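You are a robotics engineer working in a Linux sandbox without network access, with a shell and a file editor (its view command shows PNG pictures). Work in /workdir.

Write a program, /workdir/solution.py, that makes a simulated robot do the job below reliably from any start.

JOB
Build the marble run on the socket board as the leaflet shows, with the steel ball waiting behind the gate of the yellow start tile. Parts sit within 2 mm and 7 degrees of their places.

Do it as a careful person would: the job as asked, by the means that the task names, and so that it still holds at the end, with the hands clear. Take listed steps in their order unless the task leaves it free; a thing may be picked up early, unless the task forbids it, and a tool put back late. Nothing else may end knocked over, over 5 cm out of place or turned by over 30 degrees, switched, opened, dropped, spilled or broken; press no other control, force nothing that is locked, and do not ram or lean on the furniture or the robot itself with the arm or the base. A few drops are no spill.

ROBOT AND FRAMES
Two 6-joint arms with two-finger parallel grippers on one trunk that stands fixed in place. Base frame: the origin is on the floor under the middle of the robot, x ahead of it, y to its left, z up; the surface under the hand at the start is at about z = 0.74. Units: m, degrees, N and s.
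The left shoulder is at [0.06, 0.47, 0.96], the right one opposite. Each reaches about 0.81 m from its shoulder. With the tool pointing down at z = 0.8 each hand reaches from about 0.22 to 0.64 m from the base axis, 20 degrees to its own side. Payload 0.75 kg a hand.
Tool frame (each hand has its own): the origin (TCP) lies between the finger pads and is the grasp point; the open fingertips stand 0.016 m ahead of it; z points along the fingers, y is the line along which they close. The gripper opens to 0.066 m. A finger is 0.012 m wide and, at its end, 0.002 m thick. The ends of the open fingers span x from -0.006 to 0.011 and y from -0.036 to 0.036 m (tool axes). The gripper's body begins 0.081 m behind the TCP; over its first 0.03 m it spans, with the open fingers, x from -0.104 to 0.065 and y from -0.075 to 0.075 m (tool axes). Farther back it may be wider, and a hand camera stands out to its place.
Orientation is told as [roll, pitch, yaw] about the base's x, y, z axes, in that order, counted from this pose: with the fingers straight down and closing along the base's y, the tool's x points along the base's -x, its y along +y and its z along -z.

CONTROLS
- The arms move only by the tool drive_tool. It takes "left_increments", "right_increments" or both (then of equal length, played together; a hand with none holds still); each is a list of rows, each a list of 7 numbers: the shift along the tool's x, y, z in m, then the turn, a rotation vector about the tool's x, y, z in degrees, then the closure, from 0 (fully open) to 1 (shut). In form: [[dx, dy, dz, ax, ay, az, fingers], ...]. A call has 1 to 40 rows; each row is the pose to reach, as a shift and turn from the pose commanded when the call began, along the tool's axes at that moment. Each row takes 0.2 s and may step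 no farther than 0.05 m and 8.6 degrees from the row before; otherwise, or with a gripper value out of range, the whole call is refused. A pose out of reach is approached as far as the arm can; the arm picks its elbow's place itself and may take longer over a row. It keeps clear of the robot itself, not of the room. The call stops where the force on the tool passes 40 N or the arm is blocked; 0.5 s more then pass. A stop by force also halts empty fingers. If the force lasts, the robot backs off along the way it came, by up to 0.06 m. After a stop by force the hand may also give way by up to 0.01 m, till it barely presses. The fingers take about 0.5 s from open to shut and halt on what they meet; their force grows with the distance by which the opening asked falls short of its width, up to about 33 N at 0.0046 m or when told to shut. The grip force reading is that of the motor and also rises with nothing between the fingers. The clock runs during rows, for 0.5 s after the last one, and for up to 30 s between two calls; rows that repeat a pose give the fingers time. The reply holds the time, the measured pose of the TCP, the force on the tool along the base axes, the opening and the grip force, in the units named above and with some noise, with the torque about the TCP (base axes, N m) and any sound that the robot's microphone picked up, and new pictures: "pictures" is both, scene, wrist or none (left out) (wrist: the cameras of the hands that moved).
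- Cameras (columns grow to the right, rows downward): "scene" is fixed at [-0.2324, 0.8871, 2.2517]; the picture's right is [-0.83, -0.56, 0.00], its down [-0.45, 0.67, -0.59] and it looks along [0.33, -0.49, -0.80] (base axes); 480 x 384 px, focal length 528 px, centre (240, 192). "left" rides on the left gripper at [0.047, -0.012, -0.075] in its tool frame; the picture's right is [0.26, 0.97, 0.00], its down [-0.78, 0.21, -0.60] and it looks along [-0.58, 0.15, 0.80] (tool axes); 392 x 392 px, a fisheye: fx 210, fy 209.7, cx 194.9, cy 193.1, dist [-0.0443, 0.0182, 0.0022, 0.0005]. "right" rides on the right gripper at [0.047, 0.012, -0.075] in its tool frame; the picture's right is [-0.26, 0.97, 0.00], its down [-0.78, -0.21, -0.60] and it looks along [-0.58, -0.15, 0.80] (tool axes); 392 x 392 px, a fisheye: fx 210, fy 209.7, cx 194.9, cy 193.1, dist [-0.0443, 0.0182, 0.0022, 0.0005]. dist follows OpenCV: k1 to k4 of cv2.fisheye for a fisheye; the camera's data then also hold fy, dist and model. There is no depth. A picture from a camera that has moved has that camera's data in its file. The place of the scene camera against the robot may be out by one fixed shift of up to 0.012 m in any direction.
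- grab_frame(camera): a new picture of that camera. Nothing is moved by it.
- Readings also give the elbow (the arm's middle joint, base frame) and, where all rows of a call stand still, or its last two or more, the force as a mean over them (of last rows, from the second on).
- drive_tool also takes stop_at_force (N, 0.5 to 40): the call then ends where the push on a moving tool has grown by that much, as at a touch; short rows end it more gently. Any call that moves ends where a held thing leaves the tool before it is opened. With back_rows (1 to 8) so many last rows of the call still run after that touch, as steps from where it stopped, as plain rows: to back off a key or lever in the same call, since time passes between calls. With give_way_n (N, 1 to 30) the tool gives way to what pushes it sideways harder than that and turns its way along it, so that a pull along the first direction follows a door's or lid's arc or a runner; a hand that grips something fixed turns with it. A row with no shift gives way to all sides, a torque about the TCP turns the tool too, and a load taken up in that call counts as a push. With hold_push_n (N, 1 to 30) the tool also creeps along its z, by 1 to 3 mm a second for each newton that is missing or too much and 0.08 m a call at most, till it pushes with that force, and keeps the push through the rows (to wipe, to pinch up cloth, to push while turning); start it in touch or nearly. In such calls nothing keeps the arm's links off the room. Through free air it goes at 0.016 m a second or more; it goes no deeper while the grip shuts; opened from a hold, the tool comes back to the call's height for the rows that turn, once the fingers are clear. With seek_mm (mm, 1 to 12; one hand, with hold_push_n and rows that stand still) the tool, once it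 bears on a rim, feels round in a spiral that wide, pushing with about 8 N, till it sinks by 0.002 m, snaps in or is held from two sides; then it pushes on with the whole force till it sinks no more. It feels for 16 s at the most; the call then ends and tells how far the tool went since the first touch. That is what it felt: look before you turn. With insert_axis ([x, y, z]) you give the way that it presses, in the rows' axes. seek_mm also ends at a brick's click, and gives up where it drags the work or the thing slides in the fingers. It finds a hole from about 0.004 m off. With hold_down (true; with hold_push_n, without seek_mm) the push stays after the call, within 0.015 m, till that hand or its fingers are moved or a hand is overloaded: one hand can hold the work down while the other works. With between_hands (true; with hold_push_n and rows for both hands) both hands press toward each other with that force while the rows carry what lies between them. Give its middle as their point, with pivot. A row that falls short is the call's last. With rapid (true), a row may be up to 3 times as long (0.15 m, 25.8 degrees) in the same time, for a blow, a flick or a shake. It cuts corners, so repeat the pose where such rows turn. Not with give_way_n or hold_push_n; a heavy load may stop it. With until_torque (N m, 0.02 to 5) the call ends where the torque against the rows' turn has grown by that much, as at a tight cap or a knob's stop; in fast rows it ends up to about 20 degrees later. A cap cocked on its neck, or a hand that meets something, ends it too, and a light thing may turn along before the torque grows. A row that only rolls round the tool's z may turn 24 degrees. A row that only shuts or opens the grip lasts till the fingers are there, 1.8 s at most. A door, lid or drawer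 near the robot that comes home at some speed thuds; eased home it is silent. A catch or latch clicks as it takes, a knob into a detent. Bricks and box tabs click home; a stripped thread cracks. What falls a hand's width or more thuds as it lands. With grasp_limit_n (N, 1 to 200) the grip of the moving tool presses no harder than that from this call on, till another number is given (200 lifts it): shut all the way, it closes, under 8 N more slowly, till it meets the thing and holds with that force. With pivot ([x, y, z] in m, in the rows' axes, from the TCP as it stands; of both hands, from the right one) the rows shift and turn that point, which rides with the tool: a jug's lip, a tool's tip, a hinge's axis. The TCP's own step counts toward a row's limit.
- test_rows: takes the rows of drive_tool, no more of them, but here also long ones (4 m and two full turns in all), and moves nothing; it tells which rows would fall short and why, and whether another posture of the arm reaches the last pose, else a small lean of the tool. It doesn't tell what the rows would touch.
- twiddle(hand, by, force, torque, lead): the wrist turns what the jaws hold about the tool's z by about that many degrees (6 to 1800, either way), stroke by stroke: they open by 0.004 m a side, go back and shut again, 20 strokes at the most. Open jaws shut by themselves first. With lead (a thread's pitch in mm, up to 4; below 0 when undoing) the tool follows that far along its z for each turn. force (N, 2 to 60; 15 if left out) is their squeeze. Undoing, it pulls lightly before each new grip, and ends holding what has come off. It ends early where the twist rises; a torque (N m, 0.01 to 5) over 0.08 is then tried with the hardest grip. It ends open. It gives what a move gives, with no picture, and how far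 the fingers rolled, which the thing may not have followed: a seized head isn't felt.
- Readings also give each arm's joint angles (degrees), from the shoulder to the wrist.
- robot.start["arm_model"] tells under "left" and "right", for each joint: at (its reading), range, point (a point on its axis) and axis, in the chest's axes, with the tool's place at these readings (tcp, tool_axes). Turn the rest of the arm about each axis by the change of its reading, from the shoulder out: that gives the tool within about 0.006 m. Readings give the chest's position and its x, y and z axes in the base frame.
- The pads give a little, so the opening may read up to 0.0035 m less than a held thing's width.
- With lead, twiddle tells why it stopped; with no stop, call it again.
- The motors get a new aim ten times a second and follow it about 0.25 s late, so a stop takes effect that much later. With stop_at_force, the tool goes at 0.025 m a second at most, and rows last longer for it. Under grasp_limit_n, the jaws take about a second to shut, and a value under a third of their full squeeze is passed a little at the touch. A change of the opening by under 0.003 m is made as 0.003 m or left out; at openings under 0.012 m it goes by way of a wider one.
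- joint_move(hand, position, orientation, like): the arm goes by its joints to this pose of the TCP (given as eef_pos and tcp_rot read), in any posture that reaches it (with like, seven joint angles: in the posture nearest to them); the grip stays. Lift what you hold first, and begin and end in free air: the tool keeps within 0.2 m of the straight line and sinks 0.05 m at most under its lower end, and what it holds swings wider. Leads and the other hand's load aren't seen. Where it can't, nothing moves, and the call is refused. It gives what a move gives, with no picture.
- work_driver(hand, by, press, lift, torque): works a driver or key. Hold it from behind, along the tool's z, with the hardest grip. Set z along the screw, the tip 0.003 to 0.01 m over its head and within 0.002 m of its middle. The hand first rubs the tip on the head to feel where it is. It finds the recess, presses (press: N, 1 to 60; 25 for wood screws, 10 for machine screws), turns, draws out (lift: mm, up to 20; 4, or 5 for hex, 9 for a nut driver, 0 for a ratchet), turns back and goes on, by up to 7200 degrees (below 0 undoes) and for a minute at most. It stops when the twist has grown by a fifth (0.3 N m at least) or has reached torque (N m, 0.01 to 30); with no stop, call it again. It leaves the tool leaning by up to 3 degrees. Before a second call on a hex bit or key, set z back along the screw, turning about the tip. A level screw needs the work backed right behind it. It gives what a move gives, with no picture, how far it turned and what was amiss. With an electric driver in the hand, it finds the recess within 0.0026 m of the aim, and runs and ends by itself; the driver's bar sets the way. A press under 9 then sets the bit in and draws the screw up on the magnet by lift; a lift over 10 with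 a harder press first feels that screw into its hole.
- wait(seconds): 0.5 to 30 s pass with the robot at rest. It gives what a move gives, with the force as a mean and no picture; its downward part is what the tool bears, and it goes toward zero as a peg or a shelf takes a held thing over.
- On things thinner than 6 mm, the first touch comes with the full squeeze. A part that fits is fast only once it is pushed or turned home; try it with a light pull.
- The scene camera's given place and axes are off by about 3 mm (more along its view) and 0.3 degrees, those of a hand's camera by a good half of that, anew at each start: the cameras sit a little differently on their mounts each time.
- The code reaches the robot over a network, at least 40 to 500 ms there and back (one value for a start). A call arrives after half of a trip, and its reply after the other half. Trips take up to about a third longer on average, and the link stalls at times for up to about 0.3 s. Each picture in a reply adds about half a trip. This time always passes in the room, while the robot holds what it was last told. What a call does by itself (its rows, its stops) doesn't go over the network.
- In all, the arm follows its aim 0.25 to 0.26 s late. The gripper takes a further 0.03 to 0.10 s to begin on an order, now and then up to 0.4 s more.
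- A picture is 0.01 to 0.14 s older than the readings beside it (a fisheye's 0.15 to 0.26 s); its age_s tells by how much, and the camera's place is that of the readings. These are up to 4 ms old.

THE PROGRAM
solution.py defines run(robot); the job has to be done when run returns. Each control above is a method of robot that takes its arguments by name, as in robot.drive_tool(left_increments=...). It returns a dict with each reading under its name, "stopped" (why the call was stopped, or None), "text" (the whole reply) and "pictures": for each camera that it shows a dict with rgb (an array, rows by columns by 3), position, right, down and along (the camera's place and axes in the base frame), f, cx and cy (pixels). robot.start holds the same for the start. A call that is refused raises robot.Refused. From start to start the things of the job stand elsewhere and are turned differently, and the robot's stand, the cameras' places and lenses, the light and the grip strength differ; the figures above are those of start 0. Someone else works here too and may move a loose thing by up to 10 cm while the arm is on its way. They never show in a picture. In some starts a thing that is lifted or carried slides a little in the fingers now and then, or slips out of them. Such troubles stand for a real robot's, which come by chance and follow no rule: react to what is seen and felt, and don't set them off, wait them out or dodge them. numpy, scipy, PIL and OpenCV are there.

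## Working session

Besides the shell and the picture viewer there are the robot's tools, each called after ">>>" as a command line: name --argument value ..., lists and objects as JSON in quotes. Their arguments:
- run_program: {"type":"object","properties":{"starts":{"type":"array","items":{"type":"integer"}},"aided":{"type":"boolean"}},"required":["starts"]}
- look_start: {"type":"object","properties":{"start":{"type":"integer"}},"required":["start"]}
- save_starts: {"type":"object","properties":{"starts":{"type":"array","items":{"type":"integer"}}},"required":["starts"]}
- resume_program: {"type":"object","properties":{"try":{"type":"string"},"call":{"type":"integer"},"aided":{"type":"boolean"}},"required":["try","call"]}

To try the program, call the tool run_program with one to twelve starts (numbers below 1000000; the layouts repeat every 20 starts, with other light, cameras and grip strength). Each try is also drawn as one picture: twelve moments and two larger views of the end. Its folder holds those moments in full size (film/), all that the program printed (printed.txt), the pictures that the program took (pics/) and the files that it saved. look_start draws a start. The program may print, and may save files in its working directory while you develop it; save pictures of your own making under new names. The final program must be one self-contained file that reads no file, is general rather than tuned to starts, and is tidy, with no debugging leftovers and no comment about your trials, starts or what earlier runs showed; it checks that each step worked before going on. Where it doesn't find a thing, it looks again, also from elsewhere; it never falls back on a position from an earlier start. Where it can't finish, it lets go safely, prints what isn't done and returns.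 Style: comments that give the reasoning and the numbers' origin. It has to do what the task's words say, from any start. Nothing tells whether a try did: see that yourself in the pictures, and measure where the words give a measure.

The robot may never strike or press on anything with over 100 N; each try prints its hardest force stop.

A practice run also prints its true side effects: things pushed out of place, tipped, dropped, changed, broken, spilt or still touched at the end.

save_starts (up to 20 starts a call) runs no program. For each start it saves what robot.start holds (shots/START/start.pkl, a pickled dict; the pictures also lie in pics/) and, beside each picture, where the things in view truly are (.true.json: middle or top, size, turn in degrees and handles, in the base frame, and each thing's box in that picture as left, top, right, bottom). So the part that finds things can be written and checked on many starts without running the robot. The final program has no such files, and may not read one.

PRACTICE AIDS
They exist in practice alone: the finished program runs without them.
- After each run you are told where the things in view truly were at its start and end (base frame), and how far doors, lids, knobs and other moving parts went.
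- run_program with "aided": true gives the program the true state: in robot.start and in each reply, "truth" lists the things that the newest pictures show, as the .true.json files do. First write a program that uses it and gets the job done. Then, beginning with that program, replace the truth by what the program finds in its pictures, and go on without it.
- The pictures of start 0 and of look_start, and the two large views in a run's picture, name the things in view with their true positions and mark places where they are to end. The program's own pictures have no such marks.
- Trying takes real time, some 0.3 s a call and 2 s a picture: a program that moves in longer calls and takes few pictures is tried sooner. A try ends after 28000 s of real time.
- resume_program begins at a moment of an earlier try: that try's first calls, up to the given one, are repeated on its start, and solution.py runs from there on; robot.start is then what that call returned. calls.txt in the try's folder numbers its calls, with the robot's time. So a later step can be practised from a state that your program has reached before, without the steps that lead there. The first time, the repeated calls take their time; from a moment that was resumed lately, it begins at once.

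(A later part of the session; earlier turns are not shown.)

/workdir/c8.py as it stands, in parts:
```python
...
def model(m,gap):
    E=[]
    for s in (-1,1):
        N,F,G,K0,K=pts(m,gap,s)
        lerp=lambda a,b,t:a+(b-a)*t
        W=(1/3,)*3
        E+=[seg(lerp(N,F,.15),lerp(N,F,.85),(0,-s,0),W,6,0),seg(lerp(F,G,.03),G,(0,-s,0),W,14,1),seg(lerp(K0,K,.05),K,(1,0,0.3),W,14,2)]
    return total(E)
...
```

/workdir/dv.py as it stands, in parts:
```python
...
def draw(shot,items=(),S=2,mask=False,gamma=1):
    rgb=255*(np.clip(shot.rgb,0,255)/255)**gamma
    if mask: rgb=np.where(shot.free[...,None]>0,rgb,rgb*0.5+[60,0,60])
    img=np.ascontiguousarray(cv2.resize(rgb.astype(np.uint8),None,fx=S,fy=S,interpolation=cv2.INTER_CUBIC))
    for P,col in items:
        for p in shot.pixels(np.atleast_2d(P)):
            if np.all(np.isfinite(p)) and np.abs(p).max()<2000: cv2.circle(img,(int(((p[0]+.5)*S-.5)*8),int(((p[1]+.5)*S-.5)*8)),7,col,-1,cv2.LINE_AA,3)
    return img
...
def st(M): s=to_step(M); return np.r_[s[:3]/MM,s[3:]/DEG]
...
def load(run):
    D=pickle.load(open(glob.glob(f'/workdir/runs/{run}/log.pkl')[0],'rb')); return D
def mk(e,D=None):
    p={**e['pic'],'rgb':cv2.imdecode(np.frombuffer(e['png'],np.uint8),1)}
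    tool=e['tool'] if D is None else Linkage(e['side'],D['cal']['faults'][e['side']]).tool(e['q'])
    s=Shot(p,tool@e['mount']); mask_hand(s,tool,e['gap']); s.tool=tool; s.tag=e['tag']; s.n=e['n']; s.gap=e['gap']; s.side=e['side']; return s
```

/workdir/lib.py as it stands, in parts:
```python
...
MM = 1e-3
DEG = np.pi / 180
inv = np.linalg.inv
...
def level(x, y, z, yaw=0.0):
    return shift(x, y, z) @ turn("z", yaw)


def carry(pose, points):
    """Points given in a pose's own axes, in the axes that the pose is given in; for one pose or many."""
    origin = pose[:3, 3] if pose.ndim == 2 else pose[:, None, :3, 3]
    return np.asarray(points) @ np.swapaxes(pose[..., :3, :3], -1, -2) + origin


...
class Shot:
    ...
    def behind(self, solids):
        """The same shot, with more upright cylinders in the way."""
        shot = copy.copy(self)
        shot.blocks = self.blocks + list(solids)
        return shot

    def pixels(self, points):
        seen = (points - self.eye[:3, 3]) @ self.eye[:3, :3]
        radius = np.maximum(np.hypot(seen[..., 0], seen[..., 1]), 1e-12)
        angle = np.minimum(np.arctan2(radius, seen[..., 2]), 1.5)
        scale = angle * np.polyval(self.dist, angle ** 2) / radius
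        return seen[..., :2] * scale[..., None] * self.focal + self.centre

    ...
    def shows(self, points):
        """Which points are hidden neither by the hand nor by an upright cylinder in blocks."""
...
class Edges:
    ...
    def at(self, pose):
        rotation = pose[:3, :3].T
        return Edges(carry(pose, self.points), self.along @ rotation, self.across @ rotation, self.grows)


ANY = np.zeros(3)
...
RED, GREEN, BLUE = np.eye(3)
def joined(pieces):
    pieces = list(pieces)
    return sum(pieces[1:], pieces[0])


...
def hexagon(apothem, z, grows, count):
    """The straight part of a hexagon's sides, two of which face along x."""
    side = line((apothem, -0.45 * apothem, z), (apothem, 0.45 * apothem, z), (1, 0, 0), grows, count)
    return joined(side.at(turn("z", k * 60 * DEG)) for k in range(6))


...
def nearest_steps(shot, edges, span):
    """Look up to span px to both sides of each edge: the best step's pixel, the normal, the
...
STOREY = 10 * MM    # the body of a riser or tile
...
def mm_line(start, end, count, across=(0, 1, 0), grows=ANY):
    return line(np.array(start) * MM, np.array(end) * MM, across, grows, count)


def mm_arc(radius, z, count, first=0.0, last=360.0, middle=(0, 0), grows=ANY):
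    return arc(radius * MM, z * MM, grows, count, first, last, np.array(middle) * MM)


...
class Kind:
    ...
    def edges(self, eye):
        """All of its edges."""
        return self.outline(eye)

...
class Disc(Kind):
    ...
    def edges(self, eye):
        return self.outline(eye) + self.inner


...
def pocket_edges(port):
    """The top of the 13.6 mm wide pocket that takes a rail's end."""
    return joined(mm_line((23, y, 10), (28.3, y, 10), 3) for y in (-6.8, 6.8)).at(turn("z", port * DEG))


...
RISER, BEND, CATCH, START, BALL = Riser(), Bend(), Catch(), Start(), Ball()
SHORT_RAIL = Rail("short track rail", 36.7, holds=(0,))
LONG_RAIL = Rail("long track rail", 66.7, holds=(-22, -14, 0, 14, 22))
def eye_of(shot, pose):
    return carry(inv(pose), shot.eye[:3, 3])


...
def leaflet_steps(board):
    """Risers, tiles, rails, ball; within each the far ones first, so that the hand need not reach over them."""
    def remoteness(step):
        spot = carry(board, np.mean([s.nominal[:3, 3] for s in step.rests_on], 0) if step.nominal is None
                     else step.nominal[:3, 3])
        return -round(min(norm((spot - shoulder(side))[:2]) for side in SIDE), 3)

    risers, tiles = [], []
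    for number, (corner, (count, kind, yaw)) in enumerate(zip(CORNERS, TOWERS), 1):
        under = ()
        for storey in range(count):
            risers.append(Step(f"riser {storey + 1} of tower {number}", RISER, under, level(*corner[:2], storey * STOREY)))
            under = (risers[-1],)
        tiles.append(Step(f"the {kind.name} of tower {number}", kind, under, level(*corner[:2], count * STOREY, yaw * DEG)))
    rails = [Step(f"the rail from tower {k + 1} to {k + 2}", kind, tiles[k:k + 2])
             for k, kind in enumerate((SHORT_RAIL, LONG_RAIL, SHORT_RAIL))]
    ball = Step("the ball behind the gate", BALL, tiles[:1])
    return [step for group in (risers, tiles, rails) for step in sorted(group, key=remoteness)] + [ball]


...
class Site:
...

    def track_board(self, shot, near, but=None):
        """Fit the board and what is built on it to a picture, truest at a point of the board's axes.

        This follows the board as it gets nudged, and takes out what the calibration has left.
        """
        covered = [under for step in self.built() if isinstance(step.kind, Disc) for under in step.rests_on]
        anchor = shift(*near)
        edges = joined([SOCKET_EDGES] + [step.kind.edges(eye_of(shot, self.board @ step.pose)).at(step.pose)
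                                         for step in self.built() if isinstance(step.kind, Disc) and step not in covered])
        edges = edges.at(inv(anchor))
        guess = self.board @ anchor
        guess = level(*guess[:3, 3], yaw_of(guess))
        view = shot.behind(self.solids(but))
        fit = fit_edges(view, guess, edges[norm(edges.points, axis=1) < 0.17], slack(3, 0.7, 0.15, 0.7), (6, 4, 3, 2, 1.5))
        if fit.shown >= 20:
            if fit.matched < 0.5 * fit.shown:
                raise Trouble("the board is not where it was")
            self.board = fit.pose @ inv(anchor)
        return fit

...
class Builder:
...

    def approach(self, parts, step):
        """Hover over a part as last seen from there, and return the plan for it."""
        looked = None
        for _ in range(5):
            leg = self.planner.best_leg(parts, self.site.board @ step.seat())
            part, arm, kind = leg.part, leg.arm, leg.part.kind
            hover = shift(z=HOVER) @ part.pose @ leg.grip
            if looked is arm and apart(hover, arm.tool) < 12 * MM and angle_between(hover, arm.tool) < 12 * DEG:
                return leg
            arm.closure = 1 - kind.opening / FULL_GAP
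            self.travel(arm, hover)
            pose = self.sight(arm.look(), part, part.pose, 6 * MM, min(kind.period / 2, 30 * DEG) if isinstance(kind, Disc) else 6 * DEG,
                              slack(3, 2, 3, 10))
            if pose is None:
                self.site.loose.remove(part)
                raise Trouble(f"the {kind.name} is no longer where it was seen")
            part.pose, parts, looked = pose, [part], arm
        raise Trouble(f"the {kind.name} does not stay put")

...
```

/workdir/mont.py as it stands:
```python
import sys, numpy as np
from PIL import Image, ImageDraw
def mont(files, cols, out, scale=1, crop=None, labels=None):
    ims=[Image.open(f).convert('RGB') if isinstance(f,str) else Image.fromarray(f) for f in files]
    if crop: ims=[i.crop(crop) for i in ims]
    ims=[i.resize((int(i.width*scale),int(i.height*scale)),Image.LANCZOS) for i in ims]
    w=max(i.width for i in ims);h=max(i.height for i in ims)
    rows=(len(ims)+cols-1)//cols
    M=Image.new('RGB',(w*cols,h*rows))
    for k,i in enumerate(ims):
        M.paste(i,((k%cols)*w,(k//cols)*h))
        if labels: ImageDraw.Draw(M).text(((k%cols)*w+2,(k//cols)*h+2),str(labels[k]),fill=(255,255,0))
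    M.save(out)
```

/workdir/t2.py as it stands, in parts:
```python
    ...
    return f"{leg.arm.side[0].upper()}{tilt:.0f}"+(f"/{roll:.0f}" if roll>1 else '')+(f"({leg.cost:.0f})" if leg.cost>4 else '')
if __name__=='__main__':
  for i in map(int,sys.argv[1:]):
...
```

```bash
cd /workdir; cat > ev.py <<'E'
from dv import *
KINDS={k.name:k for k in (RISER,BEND,CATCH,START,SHORT_RAIL,LONG_RAIL,BALL)}
def f1(a): return '['+' '.join('%.1f'%x for x in np.ravel(a))+']'
def gdesc(e):
    g=e['pose']@e['grip']; z=g[:3,2]; return '%s%.0f'%(e['side'][0].upper(),np.degrees(np.arccos(-z[2])))
def lines(D,pat='',scan=False):
    cur=None;out=[]
    for e in D['ev']:
        if pat and not any(p in e['step'] for p in pat.split('|')): continue
        if e['step']!=cur: cur=e['step']; out.append('\n== '+cur+' t=%.0f:'%e['clock'])
        w=e['what']
        if w=='locate':
            if e['phase']=='survey' and not scan: continue
            out.append('#%d %s %d/%d %s;'%(e['shot'],e['phase'][:4],e['fit'][2],e['fit'][3],f1(st(inv(e['guess'])@e['fit'][0]))))
        elif w=='approach': out.append('\n  LEG %s %s c%.1f n=%d;'%(gdesc(e),'final' if e['final'] else 'relay',e['cost'],e['n']))
        elif w=='pick': out.append('gap %.1f held%s\n  '%(e['gap']*1e3,f1(st(e['grip']@e['held']))))
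        elif w=='track_board': out.append('B %d/%d;'%e['fit'][2:])
        elif w=='line_up': out.append('LU%d%s;'%(e['n']-e['n0'],'' if e['ok'] else '!'))
        elif w=='check': out.append('CHECK %s %s'%(e['ok'],f1(e['miss'])))
        elif w=='trouble': out.append('TROUBLE(n=%d) %s;'%(e['n'],e['text']))
    return ' '.join(out)
def brief(D):
    S={}
    for e in D['ev']:
        s=S.setdefault(e['step'],[]); w=e['what']
        if w=='approach': s.append(gdesc(e))
        elif w=='track_board' and e['phase']=='insert': s.append('.')
        elif w=='check': s.append('' if e['ok'] else 'X'+f1(e['miss']))
        elif w=='trouble': s.append('T')
    return ' '.join(k.replace('riser ','r').replace(' of tower ','/').replace('the ','').replace('rail from tower ','rail').replace(' to ','').replace(' tile','').replace('white ','').replace('orange ','').replace('yellow ','').replace(' behind gate','')+':'+''.join(v) for k,v in S.items() if k)
def show(D,k,S=2,crop=None,gamma=1,over=True):
    s=mk(D['shots'][k]); items=[]; c=None
    for e in D['ev']:
        if e['shot']==k and e['what']=='locate' and e['phase']!='survey':
            kind=KINDS[e['kind']]; P=e['fit'][0]; E=kind.edges(eye_of(s,P)); pts=carry(P,E.points); c=s.pixels(P[:3,3][None])[0]
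            items.append((pts[s.behind(e['blocks']).shows(pts)],(0,255,0)))
    im=draw(s,items if over else [],S,gamma=gamma)
    if crop:
        c=np.array([196,150]) if c is None else c; x,y=(np.clip(c,crop,392-crop)*S).astype(int); im=im[y-crop*S:y+crop*S,x-crop*S:x+crop*S]
    return np.ascontiguousarray(im)
if __name__=='__main__':
    if len(sys.argv)==2:
        for r in sorted(glob.glob(f'runs/{sys.argv[1]}*')): print(r[5:],brief(load(r[5:])))
    else: print(lines(load(sys.argv[1]),sys.argv[2]))
E
python3 ev.py 010; python3 ev.py 010_start20 'riser 1 of tower 2|riser 2 of tower 1|tile|rail'
```

```text
010_start20 r1/3:L3R15.. r1/2:L15TL16.. r2/2:L15... r3/2:L15.. r1/1:L0.. r2/1:L0.. r3/1:L0.. r4/1:L1.. bend/3:R15... bend/2:R0L15.. catch/4:R0.... start/1:R0L10... rail23:R32TT
010_start25 r1/2:L10....... r2/2:L10.. r3/2:L10.. r1/3:L0R0.. r1/1:L0.. r2/1:L0.. r3/1:L0.. r4/1:L5.. bend/2:R0L10... bend/3:R0.. start/1:R10L1.. catch/4:R0.. rail23:R15TT
010_start26 r1/1:L0R25.. r2/1:L0R25... r3/1:L0R25.. r4/1:L0R25...... r1/2:L15...... r2/2:L15... r3/2:L15... r1/3:L0.. start/1:R30.. bend/2:R14.... catch/4:R0L4.. bend/3:R0L4..X[0.4 1.9 -1.7 -0.7 2.8 2.8]L1.. rail12:R10......X[-3.9 4.9 -2.3 -2.4 4.0 3.7]TR10.......TR11TT

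== riser 1 of tower 2 t=136: #25 appr 99/102 [0.5 0.0 0.6 -0.1 -0.2 -0.3]; 
  LEG L15 final c0.4 n=85; LU1; #26 pick 69/86 [-0.5 -0.2 1.3 0.4 -0.3 -2.2]; gap 44.0 held[-0.5 -0.3 0.7 0.4 -0.2 -2.0]
   #27 inse 29/91 [-0.9 1.7 -1.8 -5.0 0.4 4.0]; TROUBLE(n=93) the teal riser is not seen in the fingers; #32 appr 92/102 [-0.6 -0.1 1.7 -0.9 1.5 -0.7]; 
  LEG L16 final c0.4 n=105; LU1; #33 pick 71/86 [-1.1 -0.9 1.0 -0.8 0.5 -1.0]; gap 43.7 held[-2.0 -1.4 -0.2 -0.8 0.7 -1.3]
   #34 inse 73/86 [0.2 0.2 -0.2 0.5 -0.3 1.2]; B 127/127; LU3; #35 inse 75/86 [0.1 0.1 -0.2 0.0 0.2 -0.3]; B 100/100; #36 chec 101/102 [-0.0 -0.6 0.1 0.4 -0.3 -0.9]; B 142/142; CHECK True [-0.0 -0.2 0.2 0.5 -0.4 -0.8] 
== riser 2 of tower 1 t=275: #53 appr 102/102 [0.8 1.0 -0.2 0.1 -0.2 0.3]; 
  LEG L0 final c0.0 n=191; LU2; #54 pick 83/87 [-0.1 -0.1 -0.1 -0.4 -0.3 -1.0]; gap 44.2 held[-0.2 0.3 -0.5 -0.4 -0.2 -1.0]
   #55 inse 77/88 [-0.0 -0.2 -0.0 -0.5 0.1 -0.2]; B 175/184; LU2; #56 inse 83/88 [0.2 -0.0 -0.2 0.0 -0.5 0.7]; B 97/103; #57 chec 101/102 [-0.0 -0.3 0.8 0.2 0.3 0.2]; B 179/188; CHECK True [0.1 -0.3 0.1 0.1 0.1 0.3] 
== the white bend tile of tower 3 t=350: #69 appr 78/82 [-0.2 -0.4 -0.2 0.5 1.4 -0.1]; 
  LEG R15 final c0.5 n=249; #70 pick 68/71 [0.1 0.1 0.2 0.1 0.1 0.2]; gap 57.7 held[-0.2 0.0 0.9 0.2 -0.1 0.2]
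   #71 inse 63/71 [0.1 0.1 -0.3 0.2 -0.3 0.2]; B 141/144; LU7; #72 inse 69/71 [-0.0 -0.1 0.0 0.1 -0.1 -0.2]; B 106/106; LU1; #73 inse 69/71 [-0.1 0.0 0.1 -0.1 0.3 0.1]; B 96/96; #74 chec 80/82 [-0.3 0.2 0.2 -0.4 -0.3 0.0]; B 137/137; CHECK True [-0.0 0.3 0.2 -0.3 -0.3 -0.0] 
== the white bend tile of tower 2 t=389: #75 appr 81/82 [0.5 -0.1 0.3 0.6 1.1 0.1]; 
  LEG R0 relay c5.4 n=275; LU1; #76 pick 71/71 [0.2 0.1 0.1 0.4 0.2 -0.2]; gap 58.0 held[0.5 0.2 -0.4 0.4 0.2 -0.3]
   #77 put_ 71/71 [0.2 -0.0 -0.4 -0.2 -0.0 -0.1]; #78 appr 81/82 [-0.4 1.3 -0.5 0.7 -1.1 0.1]; 
  LEG L15 final c0.4 n=291; #79 pick 71/72 [-0.1 0.2 0.4 0.6 0.4 -0.0]; gap 58.5 held[-0.3 -0.1 1.0 0.3 0.3 0.0]
   #80 inse 72/72 [0.1 -0.0 -0.2 0.4 -0.6 0.1]; B 181/183; LU2; #81 inse 69/72 [-0.1 0.0 -0.1 0.3 0.4 -0.1]; B 124/124; #82 chec 82/82 [-0.1 0.6 0.4 1.1 -0.6 0.5]; B 164/164; CHECK True [-0.1 0.5 0.2 1.1 -0.7 0.5] 
== the orange catch tile of tower 4 t=440: #86 appr 83/86 [-1.8 -0.5 1.7 -0.5 0.1 0.1]; 
  LEG R0 final c0.0 n=316; #87 pick 76/77 [0.1 -0.0 0.4 0.5 -1.0 -0.6]; gap 58.2 held[-0.7 1.1 -0.2 0.7 -0.6 -0.8]
   #88 inse 71/76 [-0.8 1.3 -0.8 0.3 0.8 -2.7]; B 87/87; LU1; #89 inse 73/76 [-0.2 0.4 -0.5 0.3 0.8 0.7]; B 65/65; LU2; #90 inse 73/76 [-0.0 0.0 -0.1 0.1 0.1 0.0]; B 66/66; LU5; #91 inse 72/76 [0.0 -0.0 0.0 -0.1 -0.1 -0.1]; B 66/66; #92 chec 85/86 [0.2 0.6 -1.2 0.7 0.4 0.0]; B 100/100; CHECK True [-0.0 0.5 -1.3 0.7 0.4 -0.0] 
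== the yellow start tile of tower 1 t=483: #93 appr 93/96 [0.8 0.2 0.4 1.4 -0.5 -0.2]; 
  LEG R0 relay c5.2 n=346; #94 pick 79/83 [-0.6 0.0 0.5 -0.9 1.1 -0.6]; gap 58.2 held[0.2 -0.2 0.1 -0.7 0.8 -0.9]
   #95 put_ 76/83 [0.4 -0.2 -0.6 -0.2 -0.2 0.1]; #96 appr 90/96 [-0.5 1.4 -0.8 0.7 -0.2 0.1]; 
  LEG L10 final c0.3 n=362; #97 pick 81/86 [0.5 -0.2 -0.1 -0.3 -1.1 0.1]; gap 58.2 held[1.4 -0.6 -0.9 -0.6 -1.2 0.2]
   #98 inse 69/86 [-0.2 0.1 -0.1 0.1 0.7 -0.2]; B 134/136; LU1; #99 inse 70/85 [-0.1 -0.0 -0.0 -0.1 -0.1 0.3]; B 137/147; LU1; #100 inse 73/85 [-0.0 0.0 0.0 0.0 0.1 0.1]; B 142/150; #101 chec 83/96 [-0.2 -0.5 -1.4 0.1 0.0 0.8]; B 172/177; CHECK True [0.3 -0.7 -1.5 0.1 0.1 0.8] 
== the rail from tower 2 to 3 t=542: #102 appr 61/84 [0.9 -3.5 -2.9 -1.3 -2.1 1.4]; 
  LEG R32 final c2.0 n=386; #103 pick 42/61 [-0.9 -0.4 1.8 0.3 1.3 -0.9]; gap 12.0 held[-1.9 -0.3 2.7 0.2 1.3 -0.7]
   #104 inse 32/69 [0.9 -2.5 -0.8 2.7 -0.4 0.9]; TROUBLE(n=393) the long track rail is not seen in the fingers; TROUBLE(n=673) the rail from tower 2 to 3 could not be built in;
```

```bash
cd /workdir; python3 ev.py 010_start25 'riser 1 of tower 2|rail' | cut -c1-1500; python3 ev.py 010_start26 'rail|bend tile of tower 3' | cut -c1-1500; python3 - <<'E'
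from ev import *
D=load('010_start20'); ims=[show(D,k,3,90) for k in (26,27,102,103,104)]
D=load('010_start25'); ks=[k for k,s in enumerate(D['shots']) if 'rail' in s['tag'][0] and s['tag'][1]!='survey']; print(ks); ims+=[show(D,k,3,90) for k in ks[:4]]
mont(ims,3,'v/a.png')
E
```

```text
== riser 1 of tower 2 t=55: #17 appr 101/102 [0.6 0.2 -0.2 0.0 0.2 10.7]; 
  LEG L10 final c0.2 n=40; #18 pick 72/88 [-0.0 -0.3 1.0 -1.4 -0.2 -0.3]; gap 44.0 held[-0.3 -0.2 0.7 -1.3 -0.2 -0.2]
   #19 inse 70/88 [-0.0 0.1 -0.0 0.5 -0.0 -0.1]; B 120/120; LU6; #20 inse 75/89 [0.1 -0.1 -0.1 -0.2 -0.2 1.2]; B 93/93; LU1; #21 inse 75/89 [0.1 -0.0 -0.1 -0.0 -0.0 -1.1]; B 93/93; LU7; #22 inse 76/89 [-0.0 0.1 0.0 0.2 -0.0 1.8]; B 89/89; LU1; #23 inse 77/89 [0.1 -0.0 -0.1 -0.1 -0.1 -1.9]; B 95/95; LU4; #24 inse 74/88 [-0.0 0.0 0.0 0.1 -0.0 0.4]; B 97/97; LU1; #25 inse 76/88 [0.0 0.0 -0.1 -0.1 0.0 0.7]; B 93/93; LU0; #26 chec 102/102 [-0.1 -1.1 0.4 -0.1 -0.2 -0.3]; B 124/124; CHECK True [-0.0 -0.1 0.3 -0.0 -0.2 -0.3] 
== the rail from tower 2 to 3 t=476: #96 appr 76/84 [1.2 -1.8 -0.7 -1.8 -1.0 0.3]; 
  LEG R15 final c0.3 n=355; #97 pick 54/67 [-0.3 0.2 -0.9 1.9 1.1 0.3]; gap 12.1 held[-0.7 0.2 -0.5 1.8 1.2 0.4]
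   #98 inse 20/59 [0.1 -0.3 2.7 2.2 -2.3 5.1]; TROUBLE(n=362) the long track rail is not seen in the fingers; TROUBLE(n=642) the rail from tower 2 to 3 could not be built in;

== the white bend tile of tower 3 t=641: #101 appr 82/82 [0.4 -0.0 0.5 -0.4 0.2 -0.1]; 
  LEG R0 relay c5.1 n=424; #102 pick 71/72 [0.0 0.0 -0.1 0.7 -1.2 0.1]; gap 58.8 held[0.3 -0.5 -0.5 0.5 -1.2 0.0]
   #103 put_ 72/72 [0.0 -0.1 -0.1 0.3 -0.2 0.1]; #104 appr 77/82 [-0.2 0.2 -0.0 -0.2 0.3 -0.2]; 
  LEG L4 final c0.1 n=441; #105 pick 69/71 [-0.2 0.0 0.2 0.5 1.1 0.1]; gap 58.5 held[0.4 0.9 -0.8 0.7 0.7 0.2]
   #106 inse 64/71 [-0.0 -0.2 0.2 -0.6 -0.3 0.3]; B 241/264; LU4; #107 inse 66/71 [0.0 0.2 -0.2 0.8 -0.1 -0.2]; B 210/230; #108 chec 61/82 [0.8 1.6 -1.3 -0.8 2.9 3.0]; B 279/307; CHECK False [0.4 1.9 -1.7 -0.7 2.8 2.8] #109 appr 73/82 [-1.2 -1.1 1.2 0.1 -2.3 -2.5]; 
  LEG L1 final c0.0 n=462; #110 pick 49/72 [0.8 1.5 -1.1 -1.8 0.3 -0.5]; gap 58.0 held[0.6 1.3 -2.0 -1.6 0.3 -0.4]
   #111 inse 64/73 [0.3 0.2 -0.5 2.3 0.4 2.4]; B 255/270; LU1; #112 inse 61/72 [-0.1 -0.3 0.4 -0.4 0.3 -0.0]; B 225/249; #113 chec 74/82 [-0.2 0.7 -0.2 -0.3 0.4 0.9]; B 282/298; CHECK True [-0.2 0.7 -0.4 -0.2 0.4 0.8] 
== the rail from tower 1 to 2 t=725: #115 appr 53/56 [-0.6 -1.2 -0.7 -0.1 -2.1 1.0]; 
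  LEG R10 final c1.2 n=483; #116 pick 35/45 [-0.0 -0.1 0.9 -2.7 -0.8 -0.1]; gap 12.2 held[-0.1 -0.1 0.6 -2.8 -1.1 -0.0]
   #117 inse 35/47 [-0.4 -1.9 -1.8 1.6 -3.4 -1.3]; B 136/143; LU9; #118 inse 27/45 [-0.0 -1.2 -0.2 0.6 1.6 -2.6]; B 149/192; LU5; #119 inse 28/43 [-2.2 1.2 -1.4 -2.9 -3.3 2.2]; B 138/191; LU6; #120 inse 32/48 [2.0 -0.1 -0.5 -2.6 -2.2 0.5]; B 130/184; LU8; #121 inse 32/48 [-0.0 -0.0 -0.2 -0.8 0.3 0.1]; B 120/167; LU8; #122 inse 34/48 [-0.0 -0.1 -0.7 -0.1 -0.0 0.1]; B 129/187; #123 chec 21/42 [-3.9 4.7 -2.1 -2.2 4.1 3.6]; B 168/228; CHECK False [-3.9 4.9 -2.3 -2.4 4.0 3.7] #124 appr 19/47 [-6.2 6.1 -1.7 0.7 2.0 -5.3]; TROUBLE(n=549) the short track rail is no longer where it was seen; #127 appr 51/54 [0.7 -0.1 -0.2 0.2 -1.2 0.4]; 
  LEG R10 final c1.2 n=558; #128 pick 37/44 [-0.1 -0.1 -0.7 0.5 -1.2 0.5]; gap 12.2 held[0.9 -0.3 -3.2 0.6 -1.5 0.7]
   #129 inse 34/45 [-0.3 2.9 -0.4 -3.2 -0.0 0.9]; B 156/204; LU1; #130 inse 32/44 [0.3 0.7 3.0 -0.6 4.8 -1.2]; B 131/186; LU7; #131 inse 30/44 [-0.4 0.6 2.8 -2.4 4.7 -0.9]; B 138/188; LU5; #132 inse 31/43 [0.2 -0.1 -0.6 -1.9 1.2 0.4]; B 111/153; LU5; #133 inse 34/43 [0.5 -0.3 -1.0 -2.6 -4.6 1.4]; B 131/187; LU12!; #134 inse 27/44 [-2.6 0.4 2.7 -3.2 -1.0 -1.2]; B 123/171; LU12!; #135 inse 27/44 [1.7 0.1 1.8 2.4 -1.1 -1.0]; B 43/49; LU12!; #136 chec 17/48 [-1.6 -1.3 -0.1 -2.6 2.5 -5.6]; TROUBLE(n=644) the short track rail is not seen on its seat; #207 appr 42/60 [0.1 -0.9 -0.7 -0.8 0.3 -2.7]; 
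  LEG R11 final c1.3 n=802; TROUBLE(n=806) the fingers do not get down beside the short track rail; TROUBLE(n=869) the rail from tower 1 to 2 could not be built in;
[96, 97, 98]
```

View /workdir/v/a.png

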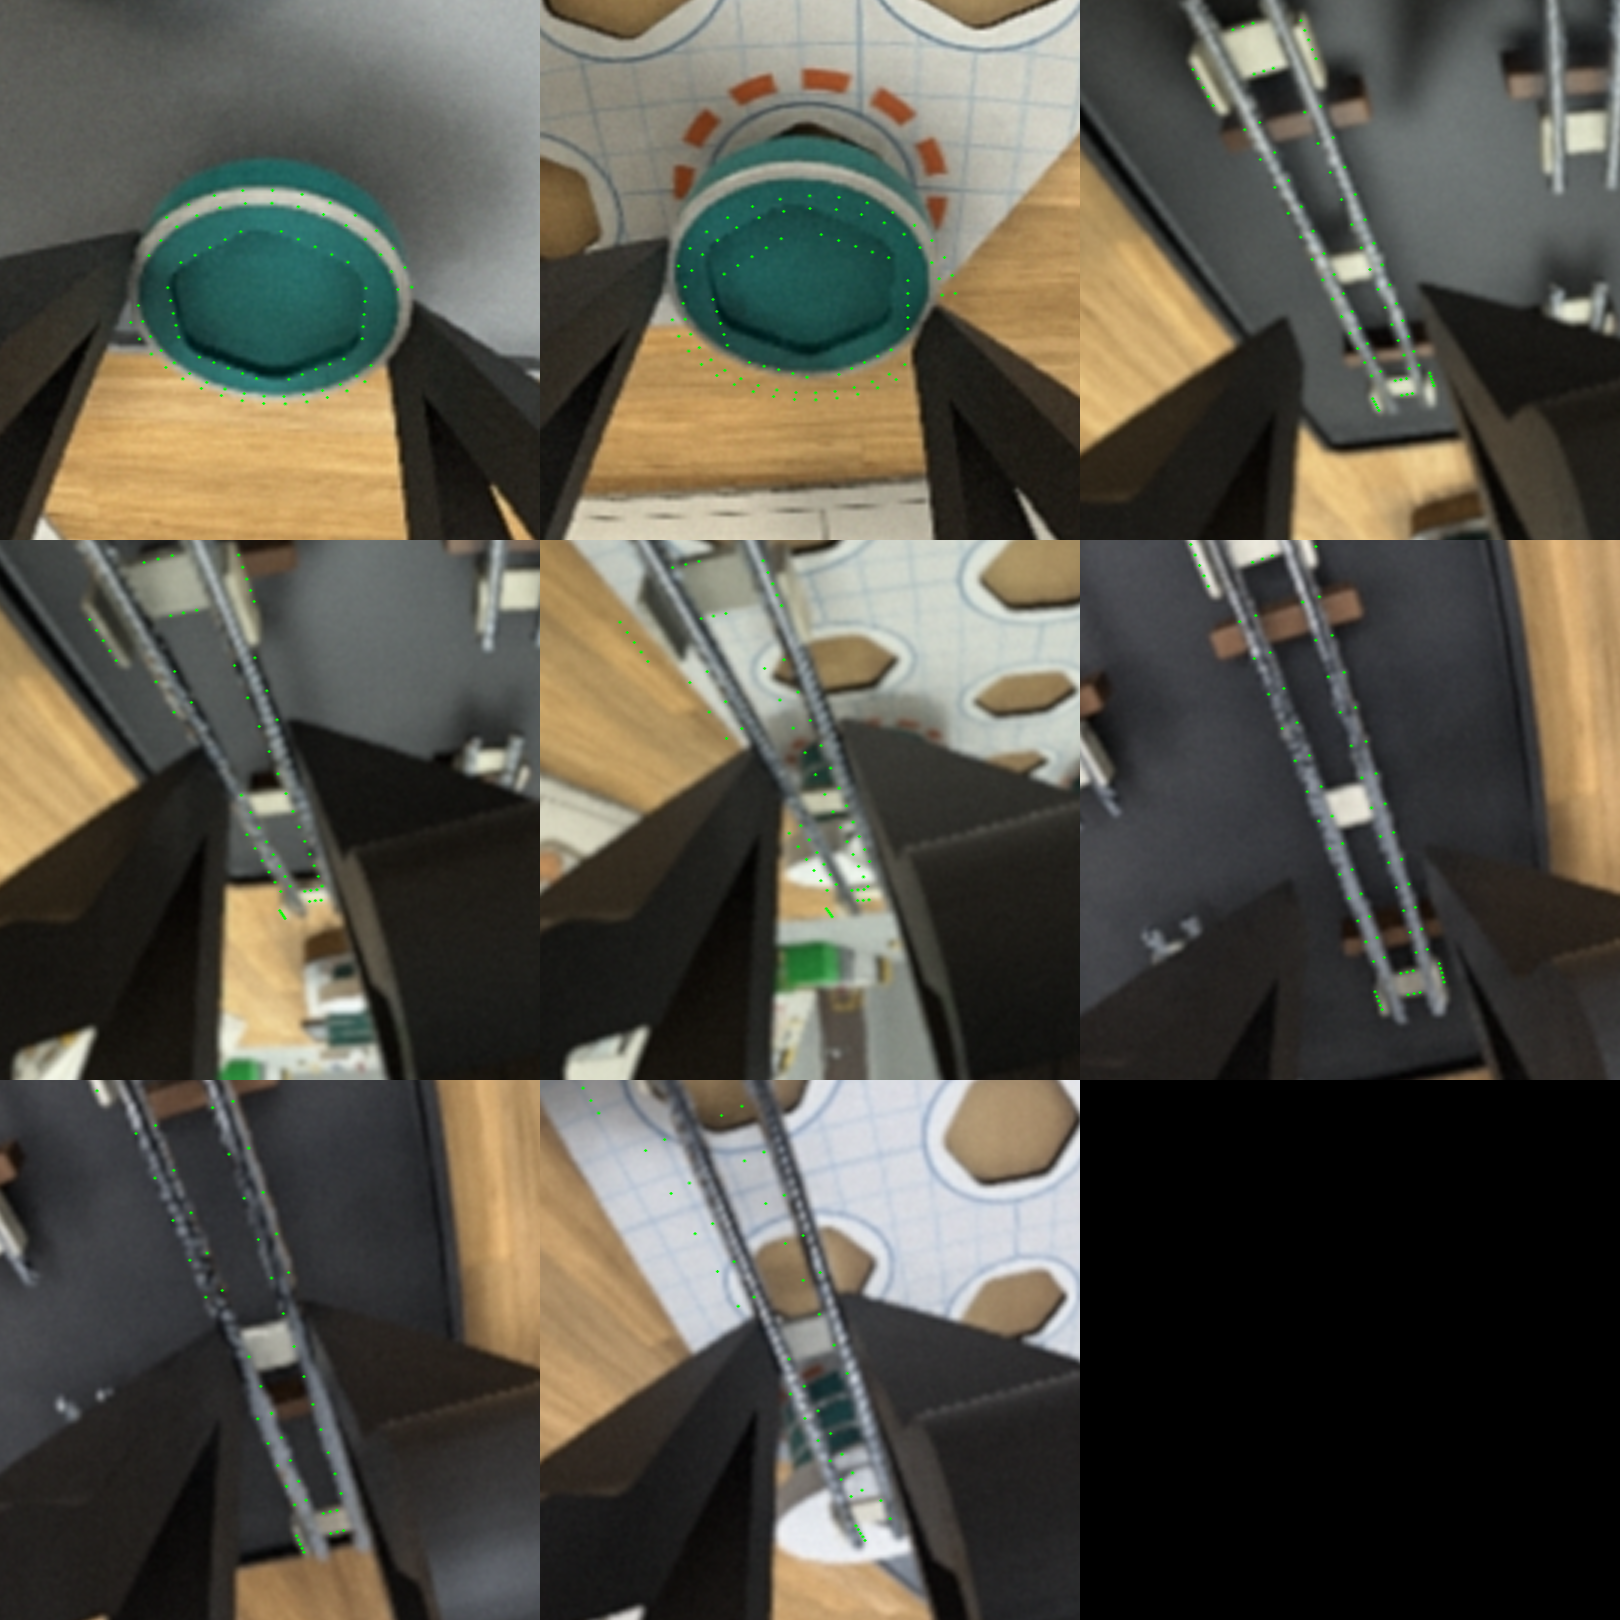

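```bash
cd /workdir; python3 - <<'E'
from ev import *
D=load('010_start26'); ims=[show(D,k,3,80,over=False) for k in (115,116,117,118,122,123,124,129,136)]
mont(ims,3,'v/a.png')
E
```

```text
(no output)
```

View /workdir/v/a.png

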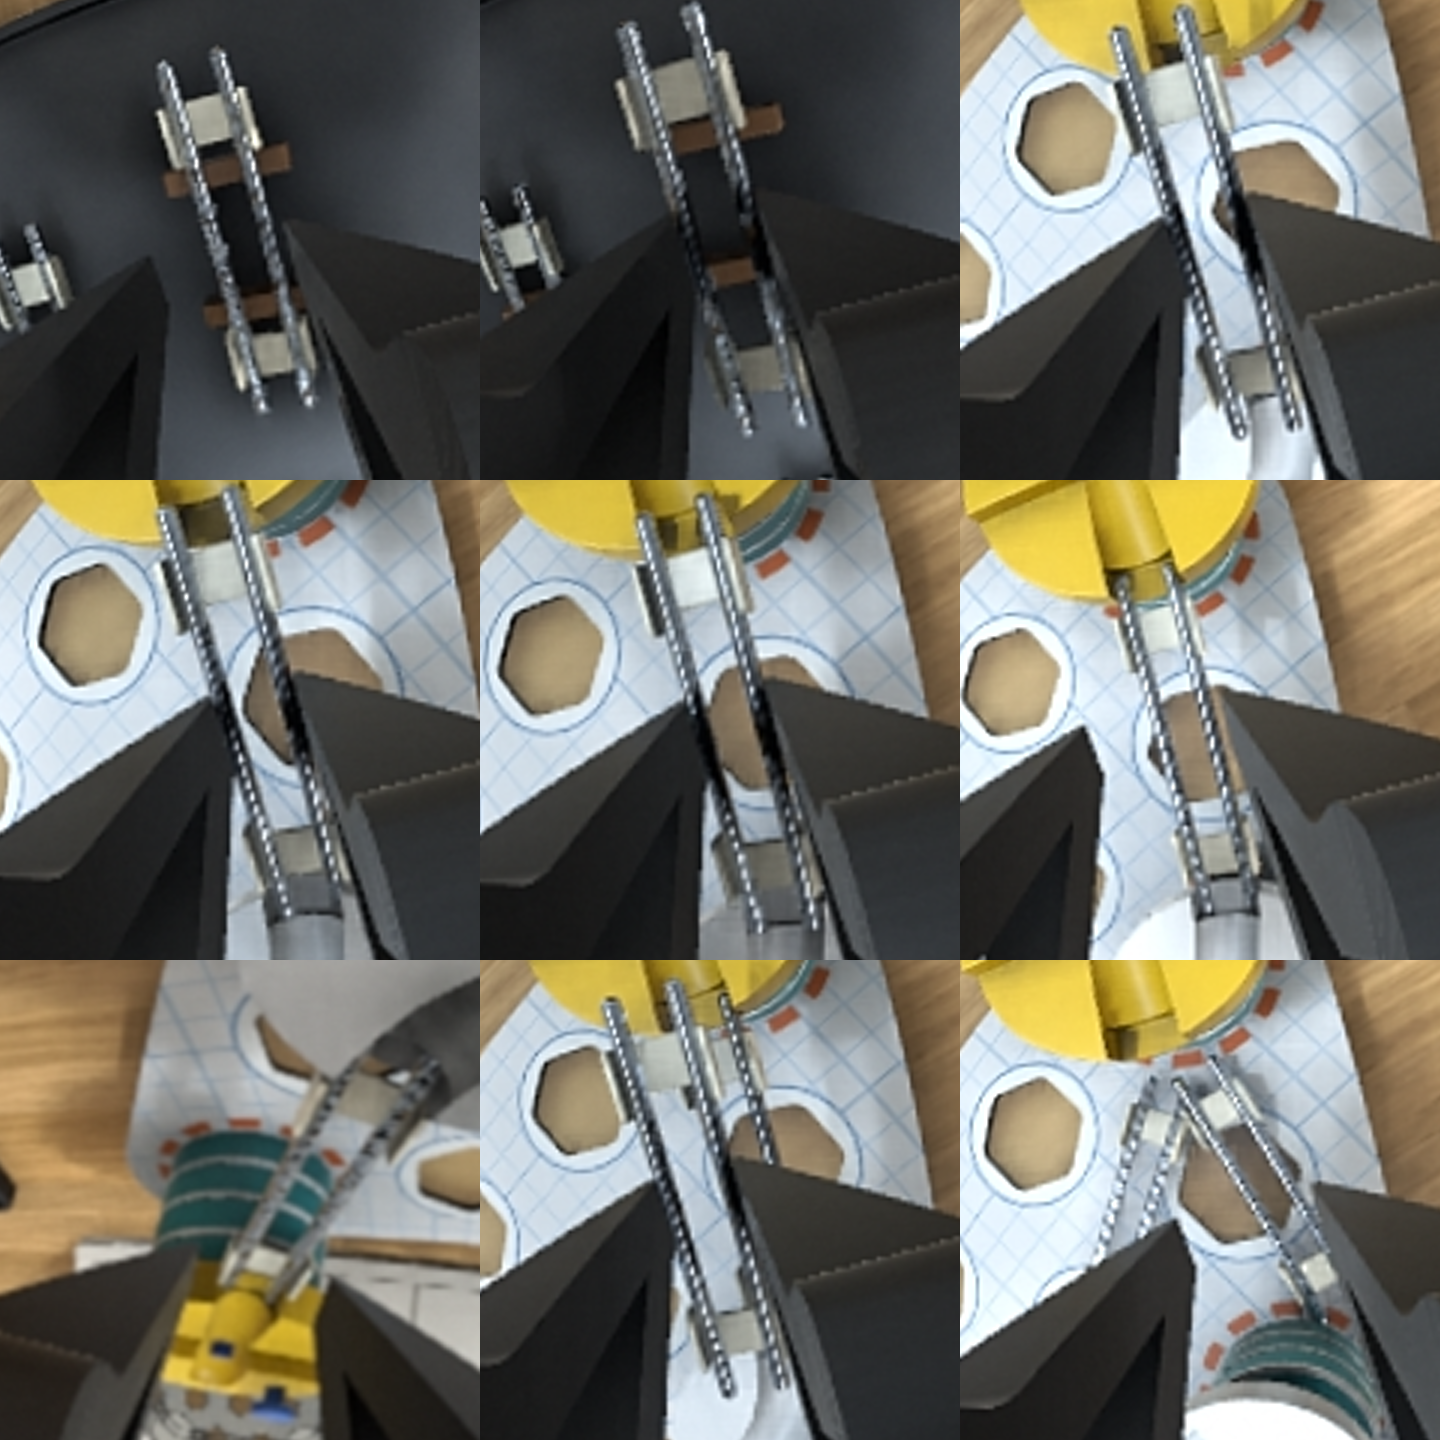

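```bash
cd /workdir; python3 - <<'E'
from ev import *
ims=[]
for r in ('010_start20','010_start25','010_start26'):
    D=load(r); o={}
    for e in D['ev']:
        if e['what']=='check' and 'rail' not in e['step']:
            o.setdefault(e['step'].split()[1] if 'tile' in e['step'] else 'riser',[]).append(e['miss'])
            if ('catch' in e['step'] or 'start' in e['step'] or (r[-1]=='6' and 'bend tile of tower 3' in e['step'])): ims.append(show(D,e['shot'],3,75))
    for k,v in o.items(): print(r,k,' '.join(f1(np.array(x)[2:5]) for x in v))
mont(ims,4,'v/a.png')
E
```

```text
010_start20 riser [0.4 0.8 0.1] [0.2 0.5 -0.4] [0.4 0.0 -0.5] [0.3 0.3 -0.4] [0.0 -0.2 -0.0] [0.1 0.1 0.1] [0.2 -0.2 0.5] [0.9 0.3 -0.3]
010_start20 white [0.2 -0.3 -0.3] [0.2 1.1 -0.7]
010_start20 orange [-1.3 0.7 0.4]
010_start20 yellow [-1.5 0.1 0.1]
010_start25 riser [0.3 -0.0 -0.2] [0.1 0.3 -0.4] [0.2 0.4 -0.1] [0.2 -0.1 -0.0] [0.3 -0.0 0.3] [0.2 -0.3 0.2] [0.6 -0.3 0.3] [1.1 0.0 -0.3]
010_start25 white [0.1 0.5 0.3] [-0.1 -0.6 0.1]
010_start25 yellow [-1.0 -0.1 -0.1]
010_start25 orange [-1.0 1.0 0.5]
010_start26 riser [-0.0 -0.7 -0.2] [0.1 -1.0 0.0] [0.1 -0.7 0.0] [0.5 -0.3 0.2] [0.2 -0.0 0.4] [0.7 -0.3 0.3] [0.3 -0.7 0.2] [0.5 -0.1 0.0]
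010_start26 yellow [-0.8 -0.7 0.9]
010_start26 white [0.3 -0.5 -0.7] [-1.7 -0.7 2.8] [-0.4 -0.2 0.4]
010_start26 orange [-1.1 -0.3 0.4]
```

View /workdir/v/a.png

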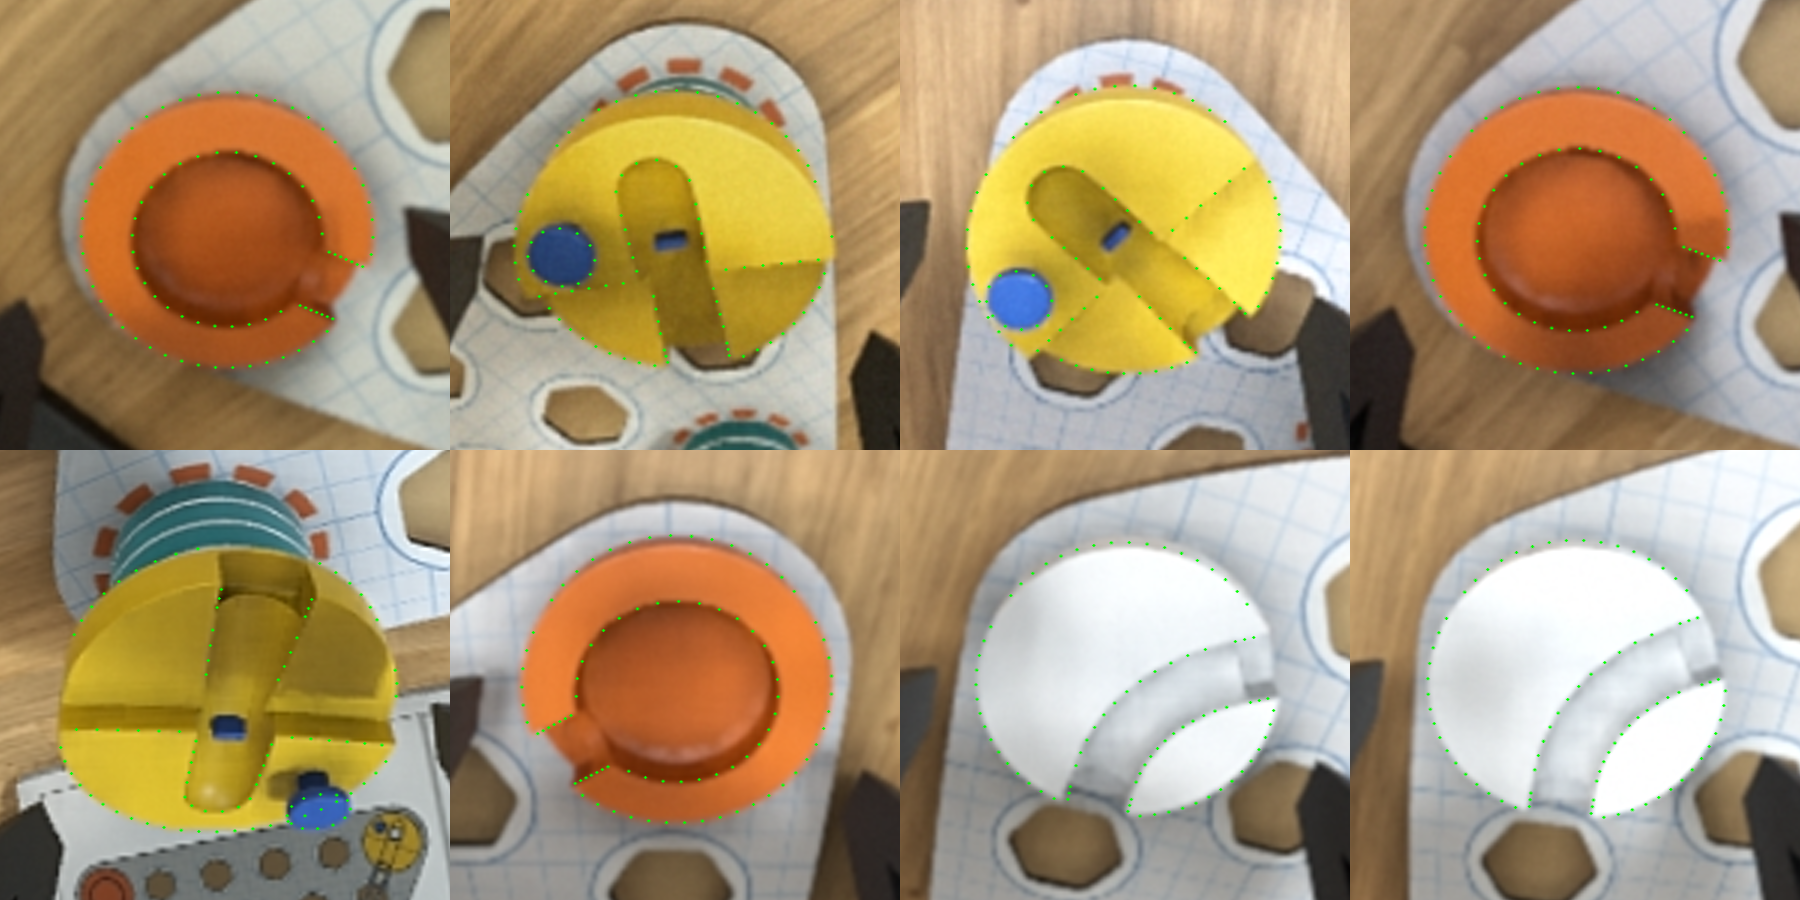

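```bash
cd /workdir; cat > m5.py <<'E'
from ev import *
from scipy.optimize import least_squares
def seated(runs,word):
    G=[]
    for r in runs:
        D=load(r); E=D['ev']
        for i,e in enumerate(E):
            if e['what']=='check' and e['ok'] and word in e['step']:
                nxt=[x for x in E[i:] if x['what']=='build_in'][0]; s=mk(D['shots'][e['shot']]); G.append((nxt['board']@nxt['built'][e['step']],s))
    return G
def fitmodel(G,model,p0,spans=(2,1.5,1.5),faint=4):
    p0=np.array(p0,float); n=len(p0); x=np.r_[p0,0,np.zeros(3*len(G))]
    def poses(x): return [(s,P@level(x[n+1+3*g]*MM,x[n+2+3*g]*MM,0,x[n+3+3*g]*DEG)) for g,(P,s) in enumerate(G)]
    for span in spans:
        obs=[]
        for s,Q in poses(x):
            eye=eye_of(s,Q); E=model(x[:n],eye).at(Q); f,nn,h,r=nearest_steps(s,E,span); obs.append((eye,f,nn,(h>faint)&s.shows(E.points),r))
        def res(x): return np.r_[np.concatenate([(((f-s.pixels(carry(Q,model(x[:n],eye).points)))*nn).sum(1)+x[n]*r)[ok] for (s,Q),(eye,f,nn,ok,r) in zip(poses(x),obs)]),(x[:n]-p0)*.2]
        r=least_squares(res,x,loss='cauchy',f_scale=.35,max_nfev=8); x=r.x
    print(x[:n],'glow %.2f med %.2f'%(x[n],np.median(abs(r.fun))),'used',len(r.fun),'of',sum(len(o[1]) for o in obs))
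if __name__=='__main__':
    runs=['010_start20','010_start25','010_start26']
    G=seated(runs,'riser')
    for g in (ANY,GREEN):
        def riser(p,eye):
            ro,ri,side,ap,zi=p; o=mm_arc(ro,10,36,grows=-RED); faces=((eye-o.points)*o.across).sum(1)>0; o.points=o.points-np.outer(faces,[0,0,side*MM])
            return o+mm_arc(ri,zi,36,grows=RED)+hexagon(ap*MM,STOREY,g,5)
        fitmodel(G,riser,[22.5,20.4,.5,14.9,10])
    def catch(p,eye):
        o=mm_arc(p[0],10,44,-164,164); k=((eye-o.points)*o.across).sum(1)<.004
        return o[k]+mm_arc(p[1],10,28,-155,155)+joined(mm_line((-19,y,10),(-28.3,y,10),7) for y in (-p[2],p[2]))
    fitmodel(seated(runs,'catch'),catch,[29.5,19.2,6.8])
    def start(p,eye):
        R,h,bx,by,br,bz,gx,gw,sx=p
        o=mm_arc(R,h,24,92,268)+mm_arc(R,10,9,16,76)+mm_arc(R,10,9,-76,-16); k=((eye-o.points)*o.across).sum(1)<.004
        return joined([o[k],pocket_edges(0),mm_arc(gw,h,6,90,270,(gx,0)),mm_arc(br,bz,12,middle=(bx,by))]+[mm_line((sx,8*s,h),(sx,28.5*s,h),6,(1,0,0))+mm_line((-14,gw*s,h),(1,gw*s,h),5)+mm_line((8,6*s,10),(21,6.8*s,10),4) for s in(-1,1)])
    fitmodel(seated(runs,'start'),start,[29.5,16,-10,-17,5.9,23.5,-15.5,6.6,1.75])
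    def bend(p,eye):
        o=mm_arc(p[0],10,32,196,404)+mm_arc(p[0],10,14,76,164); k=((eye-o.points)*o.across).sum(1)<.004
        return joined([o[k],pocket_edges(180),pocket_edges(60)]+[mm_arc(p[1]+side,10,12,272,328,(-21.33,36.95)) for side in (-p[2],p[2])])
    fitmodel(seated(runs,'bend'),bend,[29.5,36.95,6.66])
E
python3 m5.py
```

```text
[22.35 20.7   1.29 14.89 10.05] glow 0.20 med 0.12 used 2321 of 2448
[22.19 20.85  1.34 15.06 10.08] glow 0.46 med 0.11 used 2310 of 2448Traceback (most recent call last):
  File "/workdir/m5.py", line 32, in <module>
    fitmodel(seated(runs,'catch'),catch,[29.5,19.2,6.8])
    ~~~~~~~~^^^^^^^^^^^^^^^^^^^^^^^^^^^^^^^^^^^^^^^^^^^^
  File "/workdir/m5.py", line 19, in fitmodel
    r=least_squares(res,x,loss='cauchy',f_scale=.35,max_nfev=8); x=r.x
    return func(*args, **kwargs)
    result = trf(vector_fun.fun, vector_fun.jac, x0, f0, J0, lb, ub, ftol, xtol,
                 gtol, max_nfev, x_scale, loss_function, tr_solver,
                 tr_options.copy(), verbose, callback=callback_wrapped)
    return trf_no_bounds(
        fun, jac, x0, f0, J0, ftol, xtol, gtol, max_nfev, x_scale,
        loss_function, tr_solver, tr_options, verbose, callback=callback)
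    f_new = fun(x_new)
    self._update_fun()
    ~~~~~~~~~~~~~~~~^^
    self.f = self.fun_wrapped(xp_copy(self.x))
             ~~~~~~~~~~~~~~~~^^^^^^^^^^^^^^^^^
    return np.atleast_1d(self.fun(x))
                         ~~~~~~~~^^^
    return self.f(x, *self.args, **self.kwargs)
           ~~~~~~^^^^^^^^^^^^^^^^^^^^^^^^^^^^^^
  File "/workdir/m5.py", line 18, in res
    def res(x): return np.r_[np.concatenate([(((f-s.pixels(carry(Q,model(x[:n],eye).points)))*nn).sum(1)+x[n]*r)[ok] for (s,Q),(eye,f,nn,ok,r) in zip(poses(x),obs)]),(x[:n]-p0)*.2]
                                                ~^~~~~~~~~~~~~~~~~~~~~~~~~~~~~~~~~~~~~~~~~~~
ValueError: operands could not be broadcast together with shapes (74,2) (73,2) 
```

```bash
cd /workdir; sed -i 's/k=((eye-o.points)\*o.across).sum(1)<.004/k=(eye*o.across).sum(1)<.0335/' m5.py; python3 m5.py
```

```text
[22.35 20.7   1.29 14.89 10.05] glow 0.20 med 0.12 used 2321 of 2448
[22.19 20.85  1.34 15.06 10.08] glow 0.46 med 0.11 used 2310 of 2448
[29.5  19.41  6.93] glow 0.09 med 0.13 used 225 of 222
[ 29.36  16.02  -9.99 -16.63   5.73  23.91 -15.31   6.69   1.9 ] glow -0.08 med 0.15 used 248 of 246
[29.64 36.87  6.75] glow -0.13 med 0.13 used 406 of 407
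```

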